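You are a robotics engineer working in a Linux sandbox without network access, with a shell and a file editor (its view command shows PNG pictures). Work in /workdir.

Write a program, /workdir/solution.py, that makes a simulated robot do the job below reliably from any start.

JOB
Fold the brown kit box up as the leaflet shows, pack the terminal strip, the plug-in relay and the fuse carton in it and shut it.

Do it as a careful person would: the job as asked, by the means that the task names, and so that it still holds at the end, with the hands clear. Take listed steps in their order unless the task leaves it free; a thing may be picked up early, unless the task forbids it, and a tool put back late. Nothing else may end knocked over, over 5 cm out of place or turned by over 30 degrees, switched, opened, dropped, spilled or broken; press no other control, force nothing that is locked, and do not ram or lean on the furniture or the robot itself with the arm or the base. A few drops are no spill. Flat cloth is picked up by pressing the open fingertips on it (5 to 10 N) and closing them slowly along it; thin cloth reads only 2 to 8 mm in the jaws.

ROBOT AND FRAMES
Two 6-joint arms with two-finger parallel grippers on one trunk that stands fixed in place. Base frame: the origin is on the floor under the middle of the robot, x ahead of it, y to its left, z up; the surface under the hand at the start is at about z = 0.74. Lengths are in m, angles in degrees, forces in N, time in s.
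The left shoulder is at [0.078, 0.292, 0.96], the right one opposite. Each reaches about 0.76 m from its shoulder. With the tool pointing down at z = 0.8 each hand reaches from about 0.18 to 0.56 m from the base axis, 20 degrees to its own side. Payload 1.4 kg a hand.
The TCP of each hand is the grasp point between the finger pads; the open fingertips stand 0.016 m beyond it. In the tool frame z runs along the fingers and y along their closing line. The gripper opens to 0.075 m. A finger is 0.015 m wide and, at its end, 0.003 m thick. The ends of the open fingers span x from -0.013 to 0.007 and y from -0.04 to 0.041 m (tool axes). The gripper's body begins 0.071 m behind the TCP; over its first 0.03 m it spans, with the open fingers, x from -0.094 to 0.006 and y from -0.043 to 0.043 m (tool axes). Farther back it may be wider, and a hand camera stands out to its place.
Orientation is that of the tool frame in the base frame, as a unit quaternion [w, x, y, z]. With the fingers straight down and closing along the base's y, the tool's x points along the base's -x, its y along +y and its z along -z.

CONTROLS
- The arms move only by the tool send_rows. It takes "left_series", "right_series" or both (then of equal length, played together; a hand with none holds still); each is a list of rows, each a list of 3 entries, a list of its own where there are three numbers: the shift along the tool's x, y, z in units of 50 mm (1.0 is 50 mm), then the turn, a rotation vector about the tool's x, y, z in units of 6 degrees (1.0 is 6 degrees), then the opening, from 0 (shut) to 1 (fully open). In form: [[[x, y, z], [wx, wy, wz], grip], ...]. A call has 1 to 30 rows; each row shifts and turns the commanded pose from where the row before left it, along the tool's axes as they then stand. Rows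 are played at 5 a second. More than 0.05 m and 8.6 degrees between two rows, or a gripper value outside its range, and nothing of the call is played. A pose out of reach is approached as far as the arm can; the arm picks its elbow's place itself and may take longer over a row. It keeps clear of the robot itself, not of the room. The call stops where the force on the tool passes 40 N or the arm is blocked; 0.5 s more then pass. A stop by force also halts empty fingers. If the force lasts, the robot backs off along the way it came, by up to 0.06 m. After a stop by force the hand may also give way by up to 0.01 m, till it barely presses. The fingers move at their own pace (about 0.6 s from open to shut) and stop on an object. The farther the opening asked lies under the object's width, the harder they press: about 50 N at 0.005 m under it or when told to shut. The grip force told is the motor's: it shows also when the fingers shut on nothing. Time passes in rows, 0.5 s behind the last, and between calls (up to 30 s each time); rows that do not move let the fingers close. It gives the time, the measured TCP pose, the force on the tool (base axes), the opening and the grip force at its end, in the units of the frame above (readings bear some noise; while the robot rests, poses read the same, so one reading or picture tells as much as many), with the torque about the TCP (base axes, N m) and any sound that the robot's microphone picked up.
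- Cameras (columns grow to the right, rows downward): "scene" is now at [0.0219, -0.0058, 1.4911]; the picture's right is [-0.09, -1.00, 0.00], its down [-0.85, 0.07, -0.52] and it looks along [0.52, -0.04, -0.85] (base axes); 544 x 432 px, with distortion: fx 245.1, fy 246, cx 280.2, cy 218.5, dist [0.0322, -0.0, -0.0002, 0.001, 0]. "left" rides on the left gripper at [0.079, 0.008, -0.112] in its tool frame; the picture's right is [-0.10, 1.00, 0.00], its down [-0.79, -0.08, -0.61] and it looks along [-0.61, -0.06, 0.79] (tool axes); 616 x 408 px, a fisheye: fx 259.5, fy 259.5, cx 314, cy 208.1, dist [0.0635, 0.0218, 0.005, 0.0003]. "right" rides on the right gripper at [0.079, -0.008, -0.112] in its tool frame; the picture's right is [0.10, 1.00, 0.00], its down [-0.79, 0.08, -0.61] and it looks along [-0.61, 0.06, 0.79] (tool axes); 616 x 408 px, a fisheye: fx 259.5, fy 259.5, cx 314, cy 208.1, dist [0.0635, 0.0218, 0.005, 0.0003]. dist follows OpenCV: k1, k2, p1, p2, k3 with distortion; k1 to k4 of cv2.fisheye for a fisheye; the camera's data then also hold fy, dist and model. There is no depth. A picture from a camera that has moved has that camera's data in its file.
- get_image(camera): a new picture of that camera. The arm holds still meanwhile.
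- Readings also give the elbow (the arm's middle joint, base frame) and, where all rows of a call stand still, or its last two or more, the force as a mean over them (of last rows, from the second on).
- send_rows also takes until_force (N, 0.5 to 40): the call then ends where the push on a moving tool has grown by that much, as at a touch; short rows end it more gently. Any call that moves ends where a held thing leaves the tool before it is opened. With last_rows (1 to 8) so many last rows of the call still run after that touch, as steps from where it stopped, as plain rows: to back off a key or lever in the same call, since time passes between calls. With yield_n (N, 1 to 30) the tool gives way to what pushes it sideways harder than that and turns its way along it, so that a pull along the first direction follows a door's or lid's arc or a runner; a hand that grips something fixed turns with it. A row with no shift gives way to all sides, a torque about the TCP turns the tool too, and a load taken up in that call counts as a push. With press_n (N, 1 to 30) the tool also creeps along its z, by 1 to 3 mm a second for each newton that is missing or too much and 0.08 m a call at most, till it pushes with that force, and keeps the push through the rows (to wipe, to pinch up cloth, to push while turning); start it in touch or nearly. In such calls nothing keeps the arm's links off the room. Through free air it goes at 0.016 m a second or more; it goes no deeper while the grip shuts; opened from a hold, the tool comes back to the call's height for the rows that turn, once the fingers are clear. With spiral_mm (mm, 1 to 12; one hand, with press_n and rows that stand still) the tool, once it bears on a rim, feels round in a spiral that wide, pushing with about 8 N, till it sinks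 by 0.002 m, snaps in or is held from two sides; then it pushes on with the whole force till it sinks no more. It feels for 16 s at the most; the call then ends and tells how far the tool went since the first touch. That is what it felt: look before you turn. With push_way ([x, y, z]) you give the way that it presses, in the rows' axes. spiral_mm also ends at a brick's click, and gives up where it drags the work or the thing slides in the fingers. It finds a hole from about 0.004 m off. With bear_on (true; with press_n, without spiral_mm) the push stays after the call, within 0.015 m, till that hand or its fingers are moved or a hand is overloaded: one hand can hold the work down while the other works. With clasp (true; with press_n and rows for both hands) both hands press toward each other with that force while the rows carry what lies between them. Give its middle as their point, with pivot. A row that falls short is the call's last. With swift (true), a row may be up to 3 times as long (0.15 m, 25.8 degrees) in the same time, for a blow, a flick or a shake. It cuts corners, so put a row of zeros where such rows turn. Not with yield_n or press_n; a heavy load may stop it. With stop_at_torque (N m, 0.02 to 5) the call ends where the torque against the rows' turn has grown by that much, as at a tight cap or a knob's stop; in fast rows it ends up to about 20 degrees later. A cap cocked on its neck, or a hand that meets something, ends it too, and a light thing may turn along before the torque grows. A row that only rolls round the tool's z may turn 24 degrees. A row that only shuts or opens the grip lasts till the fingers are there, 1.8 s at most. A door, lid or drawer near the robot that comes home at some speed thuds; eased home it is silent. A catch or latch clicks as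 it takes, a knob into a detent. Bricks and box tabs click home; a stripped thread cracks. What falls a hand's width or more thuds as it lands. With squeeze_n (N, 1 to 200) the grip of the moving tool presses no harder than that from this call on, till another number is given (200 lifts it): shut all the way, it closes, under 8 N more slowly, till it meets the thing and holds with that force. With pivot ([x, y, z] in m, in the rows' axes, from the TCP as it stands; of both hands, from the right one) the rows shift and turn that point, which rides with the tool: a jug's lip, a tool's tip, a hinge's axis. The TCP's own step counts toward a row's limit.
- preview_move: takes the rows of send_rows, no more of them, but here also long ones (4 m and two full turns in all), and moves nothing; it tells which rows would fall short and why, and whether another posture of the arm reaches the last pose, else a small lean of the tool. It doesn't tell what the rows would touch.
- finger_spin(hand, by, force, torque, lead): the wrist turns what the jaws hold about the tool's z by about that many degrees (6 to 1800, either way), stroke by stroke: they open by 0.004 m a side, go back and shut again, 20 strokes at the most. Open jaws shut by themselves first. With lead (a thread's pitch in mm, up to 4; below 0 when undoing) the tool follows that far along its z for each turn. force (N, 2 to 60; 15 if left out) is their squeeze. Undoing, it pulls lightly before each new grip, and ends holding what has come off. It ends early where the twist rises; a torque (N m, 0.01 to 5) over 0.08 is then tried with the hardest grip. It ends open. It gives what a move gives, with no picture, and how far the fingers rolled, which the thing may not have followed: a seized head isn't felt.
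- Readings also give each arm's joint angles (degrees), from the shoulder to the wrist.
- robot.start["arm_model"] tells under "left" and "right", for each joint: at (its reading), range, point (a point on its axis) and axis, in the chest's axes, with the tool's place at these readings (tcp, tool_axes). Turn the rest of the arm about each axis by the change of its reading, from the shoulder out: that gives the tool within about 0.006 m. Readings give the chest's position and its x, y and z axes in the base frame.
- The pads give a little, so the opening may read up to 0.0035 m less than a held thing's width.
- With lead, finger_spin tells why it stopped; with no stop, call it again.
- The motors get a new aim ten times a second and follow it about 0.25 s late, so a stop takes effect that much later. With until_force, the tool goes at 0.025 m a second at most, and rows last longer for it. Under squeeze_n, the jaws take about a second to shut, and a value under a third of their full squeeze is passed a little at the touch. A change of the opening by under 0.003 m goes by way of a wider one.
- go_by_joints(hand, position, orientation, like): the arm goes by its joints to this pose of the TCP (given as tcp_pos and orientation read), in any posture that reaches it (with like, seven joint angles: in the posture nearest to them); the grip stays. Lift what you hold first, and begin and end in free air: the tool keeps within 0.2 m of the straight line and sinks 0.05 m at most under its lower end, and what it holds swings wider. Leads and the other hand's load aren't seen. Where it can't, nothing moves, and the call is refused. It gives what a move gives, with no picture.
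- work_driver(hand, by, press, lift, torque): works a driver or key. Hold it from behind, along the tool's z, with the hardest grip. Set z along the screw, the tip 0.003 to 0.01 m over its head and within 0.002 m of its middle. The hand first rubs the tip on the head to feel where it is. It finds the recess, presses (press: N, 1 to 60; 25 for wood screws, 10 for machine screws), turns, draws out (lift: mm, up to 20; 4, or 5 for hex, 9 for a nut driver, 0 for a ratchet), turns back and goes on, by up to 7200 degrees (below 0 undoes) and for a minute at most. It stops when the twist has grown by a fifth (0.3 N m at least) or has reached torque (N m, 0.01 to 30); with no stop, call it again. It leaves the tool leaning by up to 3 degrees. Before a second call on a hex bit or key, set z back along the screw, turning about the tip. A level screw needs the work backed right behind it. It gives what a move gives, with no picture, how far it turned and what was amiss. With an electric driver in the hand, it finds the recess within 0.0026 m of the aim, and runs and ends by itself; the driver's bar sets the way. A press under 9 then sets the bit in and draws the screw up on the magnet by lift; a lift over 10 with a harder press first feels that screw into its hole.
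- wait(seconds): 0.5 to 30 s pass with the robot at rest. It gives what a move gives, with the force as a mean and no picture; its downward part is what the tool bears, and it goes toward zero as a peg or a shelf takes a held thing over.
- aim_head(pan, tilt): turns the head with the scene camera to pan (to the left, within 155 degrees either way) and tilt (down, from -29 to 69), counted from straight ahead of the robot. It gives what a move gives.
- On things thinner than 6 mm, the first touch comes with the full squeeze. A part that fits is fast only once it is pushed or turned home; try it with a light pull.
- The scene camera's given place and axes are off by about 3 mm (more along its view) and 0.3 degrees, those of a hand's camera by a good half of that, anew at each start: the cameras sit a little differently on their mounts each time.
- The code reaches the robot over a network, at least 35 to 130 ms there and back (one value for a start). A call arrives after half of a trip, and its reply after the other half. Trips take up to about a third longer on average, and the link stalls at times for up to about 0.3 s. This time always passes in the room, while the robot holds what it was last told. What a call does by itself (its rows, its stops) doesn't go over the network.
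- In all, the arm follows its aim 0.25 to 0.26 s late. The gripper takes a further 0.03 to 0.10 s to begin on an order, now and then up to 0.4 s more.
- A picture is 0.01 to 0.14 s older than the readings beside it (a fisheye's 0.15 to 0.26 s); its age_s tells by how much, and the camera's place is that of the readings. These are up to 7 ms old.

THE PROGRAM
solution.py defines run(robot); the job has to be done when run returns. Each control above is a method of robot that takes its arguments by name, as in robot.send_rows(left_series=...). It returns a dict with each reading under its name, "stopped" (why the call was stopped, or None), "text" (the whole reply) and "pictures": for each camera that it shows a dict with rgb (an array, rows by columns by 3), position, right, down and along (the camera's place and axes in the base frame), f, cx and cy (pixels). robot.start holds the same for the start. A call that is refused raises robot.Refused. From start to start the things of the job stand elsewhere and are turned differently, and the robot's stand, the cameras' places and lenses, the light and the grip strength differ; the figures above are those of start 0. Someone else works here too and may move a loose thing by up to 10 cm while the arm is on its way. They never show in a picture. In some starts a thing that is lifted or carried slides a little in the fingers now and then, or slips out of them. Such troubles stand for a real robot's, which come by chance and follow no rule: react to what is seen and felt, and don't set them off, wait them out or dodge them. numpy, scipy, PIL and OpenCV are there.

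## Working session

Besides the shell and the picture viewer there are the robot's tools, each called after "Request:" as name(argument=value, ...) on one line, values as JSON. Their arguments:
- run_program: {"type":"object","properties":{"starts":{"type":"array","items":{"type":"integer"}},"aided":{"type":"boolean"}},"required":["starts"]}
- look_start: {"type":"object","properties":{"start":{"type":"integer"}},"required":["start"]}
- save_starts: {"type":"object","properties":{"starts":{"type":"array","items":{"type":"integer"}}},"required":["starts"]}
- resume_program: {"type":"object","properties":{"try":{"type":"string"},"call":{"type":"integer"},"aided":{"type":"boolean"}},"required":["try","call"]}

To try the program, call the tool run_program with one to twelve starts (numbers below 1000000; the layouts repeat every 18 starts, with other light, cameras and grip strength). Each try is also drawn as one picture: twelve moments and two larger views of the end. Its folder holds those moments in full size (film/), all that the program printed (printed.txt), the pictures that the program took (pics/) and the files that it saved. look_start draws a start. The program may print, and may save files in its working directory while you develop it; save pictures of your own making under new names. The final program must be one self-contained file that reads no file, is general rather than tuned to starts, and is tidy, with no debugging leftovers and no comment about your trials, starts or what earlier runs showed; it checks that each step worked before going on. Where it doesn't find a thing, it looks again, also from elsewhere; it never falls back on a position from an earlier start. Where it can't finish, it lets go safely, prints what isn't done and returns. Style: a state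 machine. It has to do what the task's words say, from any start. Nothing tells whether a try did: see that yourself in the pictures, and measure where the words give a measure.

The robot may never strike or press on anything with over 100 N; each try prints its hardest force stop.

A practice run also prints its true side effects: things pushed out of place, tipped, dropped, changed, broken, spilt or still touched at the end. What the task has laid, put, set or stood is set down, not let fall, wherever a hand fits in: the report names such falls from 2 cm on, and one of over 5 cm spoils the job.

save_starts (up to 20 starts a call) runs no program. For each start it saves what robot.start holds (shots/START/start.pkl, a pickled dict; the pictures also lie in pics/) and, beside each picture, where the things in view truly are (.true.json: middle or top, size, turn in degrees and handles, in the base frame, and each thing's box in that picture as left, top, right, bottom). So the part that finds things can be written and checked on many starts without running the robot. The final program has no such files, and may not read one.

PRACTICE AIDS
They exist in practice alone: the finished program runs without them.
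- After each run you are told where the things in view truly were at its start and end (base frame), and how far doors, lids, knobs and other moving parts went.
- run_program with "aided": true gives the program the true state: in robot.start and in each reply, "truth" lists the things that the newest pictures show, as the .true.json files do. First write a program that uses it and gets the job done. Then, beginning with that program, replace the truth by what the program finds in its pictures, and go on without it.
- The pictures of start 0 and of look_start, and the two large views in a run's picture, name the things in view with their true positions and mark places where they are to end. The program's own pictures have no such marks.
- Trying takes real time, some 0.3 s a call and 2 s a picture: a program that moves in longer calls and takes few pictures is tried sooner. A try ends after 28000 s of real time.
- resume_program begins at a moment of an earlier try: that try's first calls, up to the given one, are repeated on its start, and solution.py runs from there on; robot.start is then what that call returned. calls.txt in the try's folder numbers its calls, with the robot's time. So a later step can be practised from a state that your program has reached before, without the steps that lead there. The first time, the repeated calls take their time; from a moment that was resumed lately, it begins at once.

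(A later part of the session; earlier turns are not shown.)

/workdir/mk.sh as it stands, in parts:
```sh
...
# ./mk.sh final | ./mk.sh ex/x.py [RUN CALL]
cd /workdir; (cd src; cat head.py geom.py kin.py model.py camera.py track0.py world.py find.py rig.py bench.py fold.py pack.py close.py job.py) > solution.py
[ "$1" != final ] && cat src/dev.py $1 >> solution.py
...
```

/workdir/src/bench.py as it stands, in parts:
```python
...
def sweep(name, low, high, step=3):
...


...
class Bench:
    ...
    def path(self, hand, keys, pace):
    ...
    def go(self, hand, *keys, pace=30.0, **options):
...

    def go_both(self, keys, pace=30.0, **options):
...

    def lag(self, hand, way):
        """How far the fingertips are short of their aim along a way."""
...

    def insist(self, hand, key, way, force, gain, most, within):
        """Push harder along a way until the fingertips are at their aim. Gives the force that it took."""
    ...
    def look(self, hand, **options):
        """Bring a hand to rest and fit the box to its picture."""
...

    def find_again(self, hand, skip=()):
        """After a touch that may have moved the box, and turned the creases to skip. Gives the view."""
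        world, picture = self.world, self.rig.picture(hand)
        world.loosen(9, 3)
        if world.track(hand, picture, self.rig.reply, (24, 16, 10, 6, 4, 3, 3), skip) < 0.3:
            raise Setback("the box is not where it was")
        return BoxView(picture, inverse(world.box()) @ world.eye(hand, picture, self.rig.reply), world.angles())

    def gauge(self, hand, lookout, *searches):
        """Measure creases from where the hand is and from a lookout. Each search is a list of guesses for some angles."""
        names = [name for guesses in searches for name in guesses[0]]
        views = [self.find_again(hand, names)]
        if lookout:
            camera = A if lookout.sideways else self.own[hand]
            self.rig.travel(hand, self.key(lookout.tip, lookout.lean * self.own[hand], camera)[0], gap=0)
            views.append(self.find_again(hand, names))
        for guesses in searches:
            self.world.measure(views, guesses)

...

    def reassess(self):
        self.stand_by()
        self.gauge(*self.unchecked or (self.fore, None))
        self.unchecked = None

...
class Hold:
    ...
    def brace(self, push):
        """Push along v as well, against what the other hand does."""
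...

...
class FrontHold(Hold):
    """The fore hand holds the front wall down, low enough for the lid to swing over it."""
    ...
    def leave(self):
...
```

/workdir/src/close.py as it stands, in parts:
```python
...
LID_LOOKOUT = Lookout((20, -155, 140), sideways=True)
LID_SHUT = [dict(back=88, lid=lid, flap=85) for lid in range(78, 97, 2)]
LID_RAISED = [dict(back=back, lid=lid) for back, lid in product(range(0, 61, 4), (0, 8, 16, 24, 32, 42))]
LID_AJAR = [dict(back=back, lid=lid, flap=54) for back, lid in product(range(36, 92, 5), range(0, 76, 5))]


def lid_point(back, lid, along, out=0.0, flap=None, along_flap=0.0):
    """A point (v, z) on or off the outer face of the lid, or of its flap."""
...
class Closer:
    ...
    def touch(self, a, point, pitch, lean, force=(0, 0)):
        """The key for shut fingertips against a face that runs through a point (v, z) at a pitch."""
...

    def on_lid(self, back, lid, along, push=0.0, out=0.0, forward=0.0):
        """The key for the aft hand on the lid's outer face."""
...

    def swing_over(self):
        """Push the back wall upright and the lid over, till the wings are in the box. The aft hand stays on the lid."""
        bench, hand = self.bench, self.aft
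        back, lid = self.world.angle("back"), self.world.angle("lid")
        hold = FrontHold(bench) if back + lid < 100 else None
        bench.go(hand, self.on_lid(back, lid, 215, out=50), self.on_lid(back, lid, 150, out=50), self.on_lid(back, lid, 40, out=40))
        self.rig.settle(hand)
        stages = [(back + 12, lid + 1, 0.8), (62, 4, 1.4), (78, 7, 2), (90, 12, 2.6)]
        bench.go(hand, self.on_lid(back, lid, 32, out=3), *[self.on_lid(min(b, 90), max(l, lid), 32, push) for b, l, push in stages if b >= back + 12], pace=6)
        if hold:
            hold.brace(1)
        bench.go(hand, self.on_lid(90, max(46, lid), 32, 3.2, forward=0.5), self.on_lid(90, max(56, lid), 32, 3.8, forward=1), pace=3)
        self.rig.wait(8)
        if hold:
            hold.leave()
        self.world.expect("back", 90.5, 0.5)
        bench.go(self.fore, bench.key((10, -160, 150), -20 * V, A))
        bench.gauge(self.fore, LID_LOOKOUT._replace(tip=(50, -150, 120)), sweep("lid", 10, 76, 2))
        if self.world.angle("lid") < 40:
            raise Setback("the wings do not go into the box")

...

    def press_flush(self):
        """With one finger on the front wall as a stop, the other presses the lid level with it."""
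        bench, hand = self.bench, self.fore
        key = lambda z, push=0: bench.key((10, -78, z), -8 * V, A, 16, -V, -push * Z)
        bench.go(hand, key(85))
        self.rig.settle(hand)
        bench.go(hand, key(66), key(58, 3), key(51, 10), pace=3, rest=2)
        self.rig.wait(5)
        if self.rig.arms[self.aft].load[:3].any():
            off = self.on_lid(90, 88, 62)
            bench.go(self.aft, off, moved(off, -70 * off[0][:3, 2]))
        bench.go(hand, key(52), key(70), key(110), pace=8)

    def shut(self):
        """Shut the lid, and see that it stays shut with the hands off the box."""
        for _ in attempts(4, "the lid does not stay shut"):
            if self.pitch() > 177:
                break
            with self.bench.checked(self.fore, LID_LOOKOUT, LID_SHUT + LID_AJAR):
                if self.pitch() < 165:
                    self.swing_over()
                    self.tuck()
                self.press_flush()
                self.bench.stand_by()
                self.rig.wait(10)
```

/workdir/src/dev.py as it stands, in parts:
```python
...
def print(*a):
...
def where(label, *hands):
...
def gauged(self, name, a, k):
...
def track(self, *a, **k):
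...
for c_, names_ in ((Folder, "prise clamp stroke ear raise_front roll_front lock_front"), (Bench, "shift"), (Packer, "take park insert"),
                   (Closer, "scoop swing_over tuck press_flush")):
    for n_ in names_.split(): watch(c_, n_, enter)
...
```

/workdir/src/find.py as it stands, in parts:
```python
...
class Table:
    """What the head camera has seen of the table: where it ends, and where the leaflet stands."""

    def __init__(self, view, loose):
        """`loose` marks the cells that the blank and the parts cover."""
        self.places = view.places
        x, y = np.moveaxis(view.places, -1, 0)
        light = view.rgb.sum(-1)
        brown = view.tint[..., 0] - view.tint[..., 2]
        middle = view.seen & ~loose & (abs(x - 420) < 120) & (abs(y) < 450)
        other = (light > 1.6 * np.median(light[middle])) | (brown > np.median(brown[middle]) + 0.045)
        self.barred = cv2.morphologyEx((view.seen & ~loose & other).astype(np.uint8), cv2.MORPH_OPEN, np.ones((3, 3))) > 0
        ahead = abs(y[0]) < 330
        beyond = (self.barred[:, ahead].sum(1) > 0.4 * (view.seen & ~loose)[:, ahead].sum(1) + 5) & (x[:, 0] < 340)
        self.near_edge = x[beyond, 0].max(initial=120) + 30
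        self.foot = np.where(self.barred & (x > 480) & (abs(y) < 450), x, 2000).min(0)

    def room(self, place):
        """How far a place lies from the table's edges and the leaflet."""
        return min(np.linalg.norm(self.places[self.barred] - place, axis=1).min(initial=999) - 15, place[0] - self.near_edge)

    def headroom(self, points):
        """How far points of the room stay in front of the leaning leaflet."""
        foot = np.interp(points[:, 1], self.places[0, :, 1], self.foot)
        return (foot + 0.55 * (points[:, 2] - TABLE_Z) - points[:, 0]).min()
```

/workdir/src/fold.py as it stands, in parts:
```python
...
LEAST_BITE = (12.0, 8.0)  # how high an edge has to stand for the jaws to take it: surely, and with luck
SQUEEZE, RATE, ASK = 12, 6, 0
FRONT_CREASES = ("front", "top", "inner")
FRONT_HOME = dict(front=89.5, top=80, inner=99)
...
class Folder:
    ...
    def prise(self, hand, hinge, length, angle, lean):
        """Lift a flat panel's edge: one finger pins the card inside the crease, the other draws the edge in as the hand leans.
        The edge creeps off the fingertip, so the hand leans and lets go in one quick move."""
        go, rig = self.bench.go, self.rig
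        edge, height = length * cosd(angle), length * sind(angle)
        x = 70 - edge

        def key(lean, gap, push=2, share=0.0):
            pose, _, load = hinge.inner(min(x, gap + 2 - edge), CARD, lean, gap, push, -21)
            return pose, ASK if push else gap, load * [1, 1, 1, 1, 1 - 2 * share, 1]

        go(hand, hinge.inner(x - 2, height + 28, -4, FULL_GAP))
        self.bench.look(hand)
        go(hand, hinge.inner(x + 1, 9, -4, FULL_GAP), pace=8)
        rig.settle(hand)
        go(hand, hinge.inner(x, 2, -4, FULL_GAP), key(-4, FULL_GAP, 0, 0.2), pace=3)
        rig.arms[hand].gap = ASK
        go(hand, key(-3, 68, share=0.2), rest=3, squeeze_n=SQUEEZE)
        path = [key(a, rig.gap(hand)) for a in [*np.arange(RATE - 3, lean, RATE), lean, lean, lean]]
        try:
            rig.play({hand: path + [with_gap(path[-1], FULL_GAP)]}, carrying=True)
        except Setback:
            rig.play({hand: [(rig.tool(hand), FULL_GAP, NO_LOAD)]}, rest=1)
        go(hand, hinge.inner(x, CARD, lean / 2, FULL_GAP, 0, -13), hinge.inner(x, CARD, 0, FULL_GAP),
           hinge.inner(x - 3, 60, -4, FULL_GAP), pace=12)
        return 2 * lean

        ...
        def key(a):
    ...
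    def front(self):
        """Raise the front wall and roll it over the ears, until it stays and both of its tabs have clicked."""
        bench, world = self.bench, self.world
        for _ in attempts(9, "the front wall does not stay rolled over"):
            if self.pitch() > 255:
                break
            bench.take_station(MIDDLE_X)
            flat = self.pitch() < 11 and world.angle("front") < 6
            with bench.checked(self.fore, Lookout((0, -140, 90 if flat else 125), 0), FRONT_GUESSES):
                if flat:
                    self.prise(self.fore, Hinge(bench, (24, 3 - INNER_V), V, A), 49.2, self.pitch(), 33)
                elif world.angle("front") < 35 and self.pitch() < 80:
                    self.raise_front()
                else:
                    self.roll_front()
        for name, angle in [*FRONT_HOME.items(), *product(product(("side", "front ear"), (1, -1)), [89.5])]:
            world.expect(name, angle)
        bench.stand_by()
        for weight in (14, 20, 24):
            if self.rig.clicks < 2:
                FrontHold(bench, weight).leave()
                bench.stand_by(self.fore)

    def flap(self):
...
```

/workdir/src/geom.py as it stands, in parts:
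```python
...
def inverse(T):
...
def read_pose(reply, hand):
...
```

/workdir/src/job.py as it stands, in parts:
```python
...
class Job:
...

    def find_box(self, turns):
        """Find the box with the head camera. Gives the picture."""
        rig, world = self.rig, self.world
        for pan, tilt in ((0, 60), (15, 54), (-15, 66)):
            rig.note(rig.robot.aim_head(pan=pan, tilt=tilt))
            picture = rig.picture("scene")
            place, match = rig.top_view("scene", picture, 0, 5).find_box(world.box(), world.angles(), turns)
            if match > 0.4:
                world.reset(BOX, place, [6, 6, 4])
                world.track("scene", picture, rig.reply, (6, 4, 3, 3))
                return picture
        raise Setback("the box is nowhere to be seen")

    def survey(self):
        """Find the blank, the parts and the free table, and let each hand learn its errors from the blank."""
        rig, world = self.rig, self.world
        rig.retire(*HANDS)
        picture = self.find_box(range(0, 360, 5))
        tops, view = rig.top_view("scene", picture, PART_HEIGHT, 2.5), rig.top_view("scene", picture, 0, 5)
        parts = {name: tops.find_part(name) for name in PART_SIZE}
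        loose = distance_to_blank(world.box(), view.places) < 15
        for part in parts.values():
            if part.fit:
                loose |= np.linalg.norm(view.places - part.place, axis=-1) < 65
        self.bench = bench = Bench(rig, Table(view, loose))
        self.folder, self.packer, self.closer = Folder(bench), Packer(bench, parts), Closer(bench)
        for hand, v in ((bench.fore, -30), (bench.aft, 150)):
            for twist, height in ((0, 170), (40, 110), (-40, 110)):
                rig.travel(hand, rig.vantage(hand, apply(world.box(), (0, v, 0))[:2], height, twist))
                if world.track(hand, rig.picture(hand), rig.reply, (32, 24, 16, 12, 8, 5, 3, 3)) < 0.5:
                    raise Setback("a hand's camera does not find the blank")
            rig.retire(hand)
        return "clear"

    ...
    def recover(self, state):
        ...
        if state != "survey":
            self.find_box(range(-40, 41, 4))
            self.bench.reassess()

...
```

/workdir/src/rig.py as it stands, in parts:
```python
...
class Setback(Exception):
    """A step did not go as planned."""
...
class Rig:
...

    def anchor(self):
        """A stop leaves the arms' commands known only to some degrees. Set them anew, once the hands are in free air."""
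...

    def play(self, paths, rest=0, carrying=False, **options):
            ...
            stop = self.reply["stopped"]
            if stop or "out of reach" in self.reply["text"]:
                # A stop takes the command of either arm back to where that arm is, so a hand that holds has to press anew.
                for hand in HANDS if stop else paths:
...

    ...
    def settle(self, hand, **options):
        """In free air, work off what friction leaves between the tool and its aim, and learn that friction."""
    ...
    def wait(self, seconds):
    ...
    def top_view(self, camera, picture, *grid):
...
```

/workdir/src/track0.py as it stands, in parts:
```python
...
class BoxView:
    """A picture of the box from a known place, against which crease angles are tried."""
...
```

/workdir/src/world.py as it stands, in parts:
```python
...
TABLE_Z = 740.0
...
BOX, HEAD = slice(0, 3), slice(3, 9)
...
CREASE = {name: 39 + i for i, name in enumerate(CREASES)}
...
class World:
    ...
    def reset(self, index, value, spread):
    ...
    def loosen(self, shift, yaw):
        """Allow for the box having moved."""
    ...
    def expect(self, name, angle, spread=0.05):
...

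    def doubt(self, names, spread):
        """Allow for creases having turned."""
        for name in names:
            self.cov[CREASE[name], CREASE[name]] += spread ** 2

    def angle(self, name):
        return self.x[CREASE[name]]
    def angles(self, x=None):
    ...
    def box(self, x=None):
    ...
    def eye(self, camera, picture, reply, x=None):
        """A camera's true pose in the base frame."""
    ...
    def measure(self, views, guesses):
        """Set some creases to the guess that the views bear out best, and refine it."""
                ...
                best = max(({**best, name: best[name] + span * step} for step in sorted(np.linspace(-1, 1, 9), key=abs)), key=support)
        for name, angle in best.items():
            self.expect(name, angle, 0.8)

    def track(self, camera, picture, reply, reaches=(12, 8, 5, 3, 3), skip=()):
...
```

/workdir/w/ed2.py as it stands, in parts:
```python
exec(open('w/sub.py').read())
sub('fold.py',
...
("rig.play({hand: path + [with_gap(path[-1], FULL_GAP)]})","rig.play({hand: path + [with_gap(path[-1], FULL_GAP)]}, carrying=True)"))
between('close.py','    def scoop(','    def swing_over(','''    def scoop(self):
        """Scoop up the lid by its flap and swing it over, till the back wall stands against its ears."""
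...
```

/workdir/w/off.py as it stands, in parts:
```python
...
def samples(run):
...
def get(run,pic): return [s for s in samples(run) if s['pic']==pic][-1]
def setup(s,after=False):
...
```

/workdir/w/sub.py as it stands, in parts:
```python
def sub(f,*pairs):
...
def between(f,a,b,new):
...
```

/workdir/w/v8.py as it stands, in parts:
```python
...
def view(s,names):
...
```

```bash
cd /workdir && cat > w/ed3.py <<'E'
exec(open('w/sub.py').read())
sub('fold.py',
("SQUEEZE, RATE, ASK = 12, 6, 0\n",""),
("return pose, ASK if push else gap, load","return pose, 46.0 if push else gap, load"),
("rig.arms[hand].gap = ASK\n","rig.arms[hand].gap = 46.0\n"),
("squeeze_n=SQUEEZE","squeeze_n=16"),("np.arange(RATE - 3, lean, RATE)","np.arange(5, lean, 8)"))
sub('world.py',('''    def doubt(self, names, spread):
        """Allow for creases having turned."""
        for name in names:
            self.cov[CREASE[name], CREASE[name]] += spread ** 2

''','''    def assume(self, angles, spread=0.05):
        for name, angle in angles.items():
            self.expect(name, angle, spread)

'''),('''        for name, angle in best.items():
            self.expect(name, angle, 0.8)
''','''        self.assume(best, 0.8)
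'''))
sub('find.py',("        self.foot = np.where(self.barred & (x > 480) & (abs(y) < 450), x, 2000).min(0)\n",""),
('''
    def headroom(self, points):
        """How far points of the room stay in front of the leaning leaflet."""
        foot = np.interp(points[:, 1], self.places[0, :, 1], self.foot)
        return (foot + 0.55 * (points[:, 2] - TABLE_Z) - points[:, 0]).min()
''',''),("where the leaflet stands","where the leaflet is"))
sub('fold.py',('''        for name, angle in [*FRONT_HOME.items(), *product(product(("side", "front ear"), (1, -1)), [89.5])]:
            world.expect(name, angle)
''','''        world.assume({**FRONT_HOME, **dict.fromkeys(product(("side", "front ear"), (1, -1)), 89.5)})
'''))
sub('rig.py',
('''            if stop or "out of reach" in self.reply["text"]:
''','''            if stop or "out of reach" in self.reply["text"] or any(self.astray(hand, paths[hand]) for hand in paths):
'''),
('''    def anchor(self):''','''    def astray(self, hand, path):
        """Whether a hand that should have met nothing on its path is far from its command."""
        off = np.linalg.norm((read_pose(self.reply, hand) - self.arms[hand].command)[:3, 3])
        return off > 40 and not any(load[:3].any() for _, _, load in path)

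    def anchor(self):'''))
sub('bench.py',
('''    def find_again(self, hand, skip=()):
        """After a touch that may have moved the box, and turned the creases to skip. Gives the view."""
        world, picture = self.world, self.rig.picture(hand)
        world.loosen(9, 3)
''','''    def find_again(self, hand, skip=(), slack=9):
        """After a touch that may have moved the box, and turned the creases to skip. Gives the view."""
        world, picture = self.world, self.rig.picture(hand)
        world.loosen(slack, slack / 3)
'''),
('''gap=0)
            views.append(self.find_again(hand, names))''','''gap=0)
            views.append(self.find_again(hand, names, 2))'''),
('''    def reassess(self):''','''    def shapes(self):
        """What the box may look like now: as last seen, or with a few guesses for the creases that are still to be gauged."""
        guesses = self.unchecked[2] if self.unchecked else []
        return [{}] + guesses[::1 + len(guesses) // 12]

    def reassess(self):'''))
sub('job.py',
('''    def find_box(self, turns):
        """Find the box with the head camera. Gives the picture."""''','''    def find_box(self, turns, shapes):
        """Find the box with the head camera. Gives the picture."""'''),
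('''            place, match = rig.top_view("scene", picture, 0, 5).find_box(world.box(), world.angles(), turns)
            if match > 0.4:
                world.reset(BOX, place, [6, 6, 4])
                world.track("scene", picture, rig.reply, (6, 4, 3, 3))
''','''            view = rig.top_view("scene", picture, 0, 5)
            finds = [(*view.find_box(world.box(), {**world.angles(), **shape}, turns), shape) for shape in shapes]
            place, match, shape = max(finds, key=lambda find: find[1])
            if match > 0.4:
                world.assume(shape)
                world.reset(BOX, place, [6, 6, 4])
                world.track("scene", picture, rig.reply, (6, 4, 3, 3), list(shapes[-1]))
'''),
("self.find_box(range(0, 360, 5))","self.find_box(range(0, 360, 5), [{}])"),
("self.find_box(range(-40, 41, 4))","self.find_box(range(-40, 41, 4), self.bench.shapes())"))
sub('close.py',
("LID_SHUT = [dict(back=88, lid=lid, flap=85) for lid in range(78, 97, 2)]\n","LID_HOME = dict(back=88, lid=93, flap=85)\nLID_SHUT = [dict(LID_HOME, lid=lid) for lid in range(96, 77, -2)]\n"),
("LID_AJAR = [dict(back=back, lid=lid, flap=54) for back, lid in product(range(36, 92, 5), range(0, 76, 5))]\n",
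 "LID_AJAR = [dict(back=47 if lid < 62 else 87, lid=lid, flap=flap) for lid, flap in product(range(0, 77, 4), (42, 54))]\n"))
between('close.py','    def swing_over(','    def press_flush(','''    def swing_over(self, spring):
        """Push the back wall upright and the lid over, till the wings are in the box. The aft hand stays on the lid.
        `spring` is the share of its stiffness that the lid's crease still has."""
        bench, hand = self.bench, self.aft
        back, lid = self.world.angle("back"), self.world.angle("lid")
        hold = FrontHold(bench) if lid < 35 else None
        bench.go(hand, self.on_lid(back, lid, 215, out=50), self.on_lid(back, lid, 150, out=50), self.on_lid(back, lid, 40, out=40))
        if not hold:
            bench.look(self.fore)
        self.rig.settle(hand)
        stages = [(back + 12, lid + 1, 0.8), (62, 4, 1.4), (78, 7, 2), (90, 12, 2.6)]
        keys = [self.on_lid(min(b, 90), max(l, lid), 32, push * spring, forward=push * (1 - spring) / 2) for b, l, push in stages if b >= back + 12]
        bench.go(hand, self.on_lid(back, lid, 32, out=3), *keys, pace=6)
        if hold:
            hold.brace(1)
        bench.go(hand, *[self.on_lid(90, max(l, lid), 32, push * spring, forward=forward + 1 - spring)
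                         for l, push, forward in ((46, 3.2, 0.5), (56, 3.8, 1))], pace=3)
        self.rig.wait(8)
        if hold:
            hold.leave()
        self.world.assume(dict(back=90.5, lid=max(49, lid + 15)), 0.5)
        bench.go(self.fore, bench.key((10, -160, 150), -20 * V, A))
        bench.gauge(self.fore, LID_LOOKOUT._replace(tip=(50, -150, 120)), sweep("lid", 10, 84, 2))
        if self.world.angle("lid") < 38:
            raise Setback("the wings do not go into the box")

    def poise(self, spring):
        """Bring the lid down until the flap hangs just over the front wall, with the aft hand farther out on it. Gives that hand's push."""
        bench, rig, fore, aft = self.bench, self.rig, self.fore, self.aft
        top = lambda lid, push=1, out=0: self.touch(10, lid_point(90, lid, 128, out), 90 + lid, -20, (0, -push))
        lid, push = min(self.world.angle("lid"), 72), 2.4 * spring
        bench.go(fore, bench.key((10, -110, 185), -20 * V, A), top(lid, 0, 16))
        rig.settle(fore)
        bench.go(fore, *[top(angle, spring) for angle in np.linspace(lid, 75, 5)], pace=7)
        bench.go(aft, self.on_lid(90, 73, 62, out=10), pace=8)
        rig.settle(aft)
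        bench.go(aft, self.on_lid(90, 72, 62, push, forward=1 - spring), pace=3)
        bench.go(fore, top(72, 0, 16), self.shove(-115, 105), self.shove(-112, 55))
        rig.settle(fore)
        self.world.expect("lid", 73, 3)
        for _ in range(3):
            bench.find_again(fore)
            if self.world.angle("lid") < 76:
                break
            push -= 0.2 * (self.world.angle("lid") - 72)
            bench.go(aft, self.on_lid(90, 72, 62, push, forward=1 - spring), rest=1)
            self.world.expect("lid", self.world.angle("lid") - 2, 3)
        return push

    def shove(self, v, z, push=0.0, lift=0.0):
        """The key for the fore hand against the flap."""
        return self.bench.key((10, v, z), -9 * V, A, force=(0, push, lift))

    def tuck(self, spring, weight):
        """The fore hand bends the flap in over the front wall, and the aft hand presses the lid down behind it."""
        bench, fore, aft, shove = self.bench, self.fore, self.aft, self.shove
        press = lambda lid, push, forward=0: self.on_lid(90, lid, 62, push, forward=forward)
        way = np.linspace(-110, -72, 17)
        heights, pushes, shares = (np.interp(way, *table) for table in (((-101, -88, -72), (55, 58, 60)), ((-99, -72), (0, 4.2)), ((-97, -80), (0, 1))))
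        bench.go_both({fore: [shove(v, z, push, push / 8) for v, z, push in zip(way, heights, pushes)],
                       aft: [press(72 - 2 * s, weight + s, 1 - spring + s * spring) for s in shares]}, pace=5, rest=1)
        if bench.lag(fore, Y + Z) < -8:
            raise Setback("the fingers slip off the flap")
        push = bench.insist(fore, lambda push: shove(-72, 60, push, 0.5), Y, 4.2, 0.2, 7, 1.5)
        bench.go_both({fore: [shove(-72, 56, push, 1.5)], aft: [press(81, 7, 1)]}, pace=1, rest=1)
        weight = bench.insist(aft, lambda push: press(83, push, 1), -Z, 7, 0.7, 22, 1.0)
        if bench.lag(aft, -Z) > 3:
            raise Setback("the flap does not go in")
        bench.go_both({fore: [shove(-73, 60), shove(-76, 90), shove(-110, 120)], aft: [press(84, min(weight, 7))]}, pace=6)

''')
sub('close.py',('''                    self.swing_over()
                    self.tuck()
                self.press_flush()
''','''                    spring = np.interp(self.world.angle("lid"), (25, 50), (1, 0.5))
                    self.swing_over(spring)
                    self.tuck(spring, self.poise(spring))
                self.press_flush()
                self.world.assume(LID_HOME)
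'''))
sub('dev.py',('"scoop swing_over tuck press_flush"','"scoop swing_over poise tuck press_flush"'))
E
python3 w/ed3.py; cat > w/g1.py <<'E'
# replay the lid gauges offline with the present code
exec(open('/workdir/w/off.py').read())
for d in sorted(glob.glob('/workdir/runs/070*')):
    S=samples(os.path.basename(d))
    for i,s in enumerate(S):
        if 'gauge' in s and len(s['gauge'][2][0])==3 and 'lid' in s['gauge'][2][0] and s['views']==2:
            w,_=setup(S[i-1]);w.assume(LID_HOME);V_=[];sh=[]
            for t,slack in ((S[i-1],9),(s,2)):
                p=setup(t)[1];w.loosen(slack,slack/3);sh.append(w.track(t['a'][0],p,t['reply'],(24,16,10,6,4,3,3),['back','lid','flap']))
                V_.append(BoxView(p,inverse(w.box())@w.eye(t['a'][0],p,t['reply']),w.angles()))
            w.measure(V_,LID_SHUT+LID_AJAR);r=[round(w.angle(n)) for n in LID_HOME]
            w.loosen(1,.4);full=w.track(s['a'][0],p,s['reply'])
            print(d[-2:],s['n'],np.array(sh)*100,r,'true',[s['true'].get(n) for n in LID_HOME],f'full {full:.2f}',[round(w.angle(n)) for n in LID_HOME])
E
python3 w/g1.py
```

```text
18 965 [92.9 59.3] [91, 88, 79] true [None, 92.6, 87.1] full 0.81 [90, 89, 79]
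19 955 [100.   87.8] [47, 60, 43] true [None, 53.1, 46.9] full 0.56 [47, 60, 42]
19 1018 [86.2 55.3] [88, 88, 84] true [None, 125.1, 59.0] full 0.53 [88, 88, 84]Traceback (most recent call last):
  File "/workdir/w/g1.py", line 6, in <module>
    if 'gauge' in s and len(s['gauge'][2][0])==3 and 'lid' in s['gauge'][2][0] and s['views']==2:
                            ~~~~~~~~~~^^^
IndexError: tuple index out of range
```

```bash
cd /workdir && ls && wc -l src/*.py && cat w/g1.py && cat src/close.py
```

```text
ex
mk.sh
old
pics
runs
shots
solution.py
src
start0
w
   235 src/bench.py
    49 src/camera.py
   173 src/close.py
   194 src/dev.py
   117 src/find.py
   313 src/fold.py
    83 src/geom.py
    16 src/head.py
   116 src/job.py
    71 src/kin.py
   112 src/model.py
   215 src/pack.py
   225 src/rig.py
   110 src/track0.py
   139 src/world.py
  2168 total
# replay the lid gauges offline with the present code
exec(open('/workdir/w/off.py').read())
for d in sorted(glob.glob('/workdir/runs/070*')):
    S=samples(os.path.basename(d))
    for i,s in enumerate(S):
        if 'gauge' in s and len(s['gauge'][2][0])==3 and 'lid' in s['gauge'][2][0] and s['views']==2:
            w,_=setup(S[i-1]);w.assume(LID_HOME);V_=[];sh=[]
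            for t,slack in ((S[i-1],9),(s,2)):
                p=setup(t)[1];w.loosen(slack,slack/3);sh.append(w.track(t['a'][0],p,t['reply'],(24,16,10,6,4,3,3),['back','lid','flap']))
                V_.append(BoxView(p,inverse(w.box())@w.eye(t['a'][0],p,t['reply']),w.angles()))
            w.measure(V_,LID_SHUT+LID_AJAR);r=[round(w.angle(n)) for n in LID_HOME]
            w.loosen(1,.4);full=w.track(s['a'][0],p,s['reply'])
            print(d[-2:],s['n'],np.array(sh)*100,r,'true',[s['true'].get(n) for n in LID_HOME],f'full {full:.2f}',[round(w.angle(n)) for n in LID_HOME])
# ---------------------------------------------------------------- raising the back wall and shutting the lid

LID_LOOKOUT = Lookout((20, -155, 140), sideways=True)
LID_HOME = dict(back=88, lid=93, flap=85)
LID_SHUT = [dict(LID_HOME, lid=lid) for lid in range(96, 77, -2)]
LID_RAISED = [dict(back=back, lid=lid) for back, lid in product(range(0, 61, 4), (0, 8, 16, 24, 32, 42))]
LID_AJAR = [dict(back=47 if lid < 62 else 87, lid=lid, flap=flap) for lid, flap in product(range(0, 77, 4), (42, 54))]


def lid_point(back, lid, along, out=0.0, flap=None, along_flap=0.0):
    """A point (v, z) on or off the outer face of the lid, or of its flap."""
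    pitch = back + lid
    point = np.array([WALL_V, 1.4]) + 48.2 * heading(back) + along * heading(pitch)
    if flap is not None:
        pitch += flap
        point += along_flap * heading(pitch)
    return point + (1.4 + out) * heading(pitch - 90)


class Closer:
    """The folds of the back wall and the lid."""

    def __init__(self, bench):
        self.bench, self.rig, self.world = bench, bench.rig, bench.world
        self.fore, self.aft = bench.fore, bench.aft

    def pitch(self):
        """The lid's angle to the floor: 180 when it is shut."""
        return self.world.angle("back") + self.world.angle("lid")

    def touch(self, a, point, pitch, lean, force=(0, 0)):
        """The key for shut fingertips against a face that runs through a point (v, z) at a pitch."""
        normal = heading(pitch - 90)
        v, z = point + 3 * normal * abs(normal @ [-cosd(lean), sind(lean)])
        return self.bench.key((a, v, z - 3 * sind(lean)), (0, lean), A, force=(0, *force))

    def on_lid(self, back, lid, along, push=0.0, out=0.0, forward=0.0):
        """The key for the aft hand on the lid's outer face."""
        pitch = back + lid
        lean = np.clip(50 + (110 - pitch) / 8, 46, 56)
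        return self.touch(25, lid_point(back, lid, along, out), pitch, lean, push * heading(pitch + 90) - [forward, 0])

    def scoop(self):
        """Scoop up the lid by its flap and swing it over, till the back wall stands against its ears."""
        bench, hand = self.bench, self.aft
        rest, flap = np.array([self.world.angle("back"), self.world.angle("lid")]), self.world.angle("flap")
        swing = [74, 36 + 1.3 * rest[1]] - rest
        hold = FrontHold(bench)

        def key(share, out=0.0):
            back, lid = rest + share * swing
            point = lid_point(back, lid, 153, out, flap, 14 + 3.5 * share if share else 12)
            return self.touch(25, point, back + lid + flap, 56 - (back + lid) / 10, 0.7 * min(2.8 * share, 1) * heading(back + lid + 105))

        bench.go(hand, bench.key((25, 345, 70 + rest.sum()), 30 * V, A))
        bench.look(hand)
        bench.go(hand, key(0, 30) if rest.sum() > 8 else bench.key((25, 316, 9), 56 * V, A))
        self.rig.settle(hand)
        bench.go(hand, key(0, 2), *map(key, np.linspace(0.04, 0.47, 7)), pace=12)
        hold.brace(0.5)
        bench.go(hand, *map(key, np.linspace(0.55, 1, 6)), pace=14)
        self.rig.wait(15)
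        bench.go(hand, *map(key, np.linspace(0.91, 0.45, 6)), key(0.4, 14), self.on_lid(34, 14 + rest[1], 215, out=50), pace=25)
        hold.leave()

    def back_wall(self):
        for _ in attempts(4, "the back wall does not come up"):
            if self.world.angle("back") > 25:
                break
            if self.pitch() < 8:
                self.bench.take_station(CLAMP_X)
            with self.bench.checked(self.fore, LID_LOOKOUT, LID_RAISED):
                self.scoop()

    def swing_over(self, spring):
        """Push the back wall upright and the lid over, till the wings are in the box. The aft hand stays on the lid.
        `spring` is the share of its stiffness that the lid's crease still has."""
        bench, hand = self.bench, self.aft
        back, lid = self.world.angle("back"), self.world.angle("lid")
        hold = FrontHold(bench) if lid < 35 else None
        bench.go(hand, self.on_lid(back, lid, 215, out=50), self.on_lid(back, lid, 150, out=50), self.on_lid(back, lid, 40, out=40))
        if not hold:
            bench.look(self.fore)
        self.rig.settle(hand)
        stages = [(back + 12, lid + 1, 0.8), (62, 4, 1.4), (78, 7, 2), (90, 12, 2.6)]
        keys = [self.on_lid(min(b, 90), max(l, lid), 32, push * spring, forward=push * (1 - spring) / 2) for b, l, push in stages if b >= back + 12]
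        bench.go(hand, self.on_lid(back, lid, 32, out=3), *keys, pace=6)
        if hold:
            hold.brace(1)
        bench.go(hand, *[self.on_lid(90, max(l, lid), 32, push * spring, forward=forward + 1 - spring)
                         for l, push, forward in ((46, 3.2, 0.5), (56, 3.8, 1))], pace=3)
        self.rig.wait(8)
        if hold:
            hold.leave()
        self.world.assume(dict(back=90.5, lid=max(49, lid + 15)), 0.5)
        bench.go(self.fore, bench.key((10, -160, 150), -20 * V, A))
        bench.gauge(self.fore, LID_LOOKOUT._replace(tip=(50, -150, 120)), sweep("lid", 10, 84, 2))
        if self.world.angle("lid") < 38:
            raise Setback("the wings do not go into the box")

    def poise(self, spring):
        """Bring the lid down until the flap hangs just over the front wall, with the aft hand farther out on it. Gives that hand's push."""
        bench, rig, fore, aft = self.bench, self.rig, self.fore, self.aft
        top = lambda lid, push=1, out=0: self.touch(10, lid_point(90, lid, 128, out), 90 + lid, -20, (0, -push))
        lid, push = min(self.world.angle("lid"), 72), 2.4 * spring
        bench.go(fore, bench.key((10, -110, 185), -20 * V, A), top(lid, 0, 16))
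        rig.settle(fore)
        bench.go(fore, *[top(angle, spring) for angle in np.linspace(lid, 75, 5)], pace=7)
        bench.go(aft, self.on_lid(90, 73, 62, out=10), pace=8)
        rig.settle(aft)
        bench.go(aft, self.on_lid(90, 72, 62, push, forward=1 - spring), pace=3)
        bench.go(fore, top(72, 0, 16), self.shove(-115, 105), self.shove(-112, 55))
        rig.settle(fore)
        self.world.expect("lid", 73, 3)
        for _ in range(3):
            bench.find_again(fore)
            if self.world.angle("lid") < 76:
                break
            push -= 0.2 * (self.world.angle("lid") - 72)
            bench.go(aft, self.on_lid(90, 72, 62, push, forward=1 - spring), rest=1)
            self.world.expect("lid", self.world.angle("lid") - 2, 3)
        return push

    def shove(self, v, z, push=0.0, lift=0.0):
        """The key for the fore hand against the flap."""
        return self.bench.key((10, v, z), -9 * V, A, force=(0, push, lift))

    def tuck(self, spring, weight):
        """The fore hand bends the flap in over the front wall, and the aft hand presses the lid down behind it."""
        bench, fore, aft, shove = self.bench, self.fore, self.aft, self.shove
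        press = lambda lid, push, forward=0: self.on_lid(90, lid, 62, push, forward=forward)
        way = np.linspace(-110, -72, 17)
        heights, pushes, shares = (np.interp(way, *table) for table in (((-101, -88, -72), (55, 58, 60)), ((-99, -72), (0, 4.2)), ((-97, -80), (0, 1))))
        bench.go_both({fore: [shove(v, z, push, push / 8) for v, z, push in zip(way, heights, pushes)],
                       aft: [press(72 - 2 * s, weight + s, 1 - spring + s * spring) for s in shares]}, pace=5, rest=1)
        if bench.lag(fore, Y + Z) < -8:
            raise Setback("the fingers slip off the flap")
        push = bench.insist(fore, lambda push: shove(-72, 60, push, 0.5), Y, 4.2, 0.2, 7, 1.5)
        bench.go_both({fore: [shove(-72, 56, push, 1.5)], aft: [press(81, 7, 1)]}, pace=1, rest=1)
        weight = bench.insist(aft, lambda push: press(83, push, 1), -Z, 7, 0.7, 22, 1.0)
        if bench.lag(aft, -Z) > 3:
            raise Setback("the flap does not go in")
        bench.go_both({fore: [shove(-73, 60), shove(-76, 90), shove(-110, 120)], aft: [press(84, min(weight, 7))]}, pace=6)

    def press_flush(self):
        """With one finger on the front wall as a stop, the other presses the lid level with it."""
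        bench, hand = self.bench, self.fore
        key = lambda z, push=0: bench.key((10, -78, z), -8 * V, A, 16, -V, -push * Z)
        bench.go(hand, key(85))
        self.rig.settle(hand)
        bench.go(hand, key(66), key(58, 3), key(51, 10), pace=3, rest=2)
        self.rig.wait(5)
        if self.rig.arms[self.aft].load[:3].any():
            off = self.on_lid(90, 88, 62)
            bench.go(self.aft, off, moved(off, -70 * off[0][:3, 2]))
        bench.go(hand, key(52), key(70), key(110), pace=8)

    def shut(self):
        """Shut the lid, and see that it stays shut with the hands off the box."""
        for _ in attempts(4, "the lid does not stay shut"):
            if self.pitch() > 177:
                break
            with self.bench.checked(self.fore, LID_LOOKOUT, LID_SHUT + LID_AJAR):
                if self.pitch() < 165:
                    spring = np.interp(self.world.angle("lid"), (25, 50), (1, 0.5))
                    self.swing_over(spring)
                    self.tuck(spring, self.poise(spring))
                self.press_flush()
                self.world.assume(LID_HOME)
                self.bench.stand_by()
                self.rig.wait(10)
```

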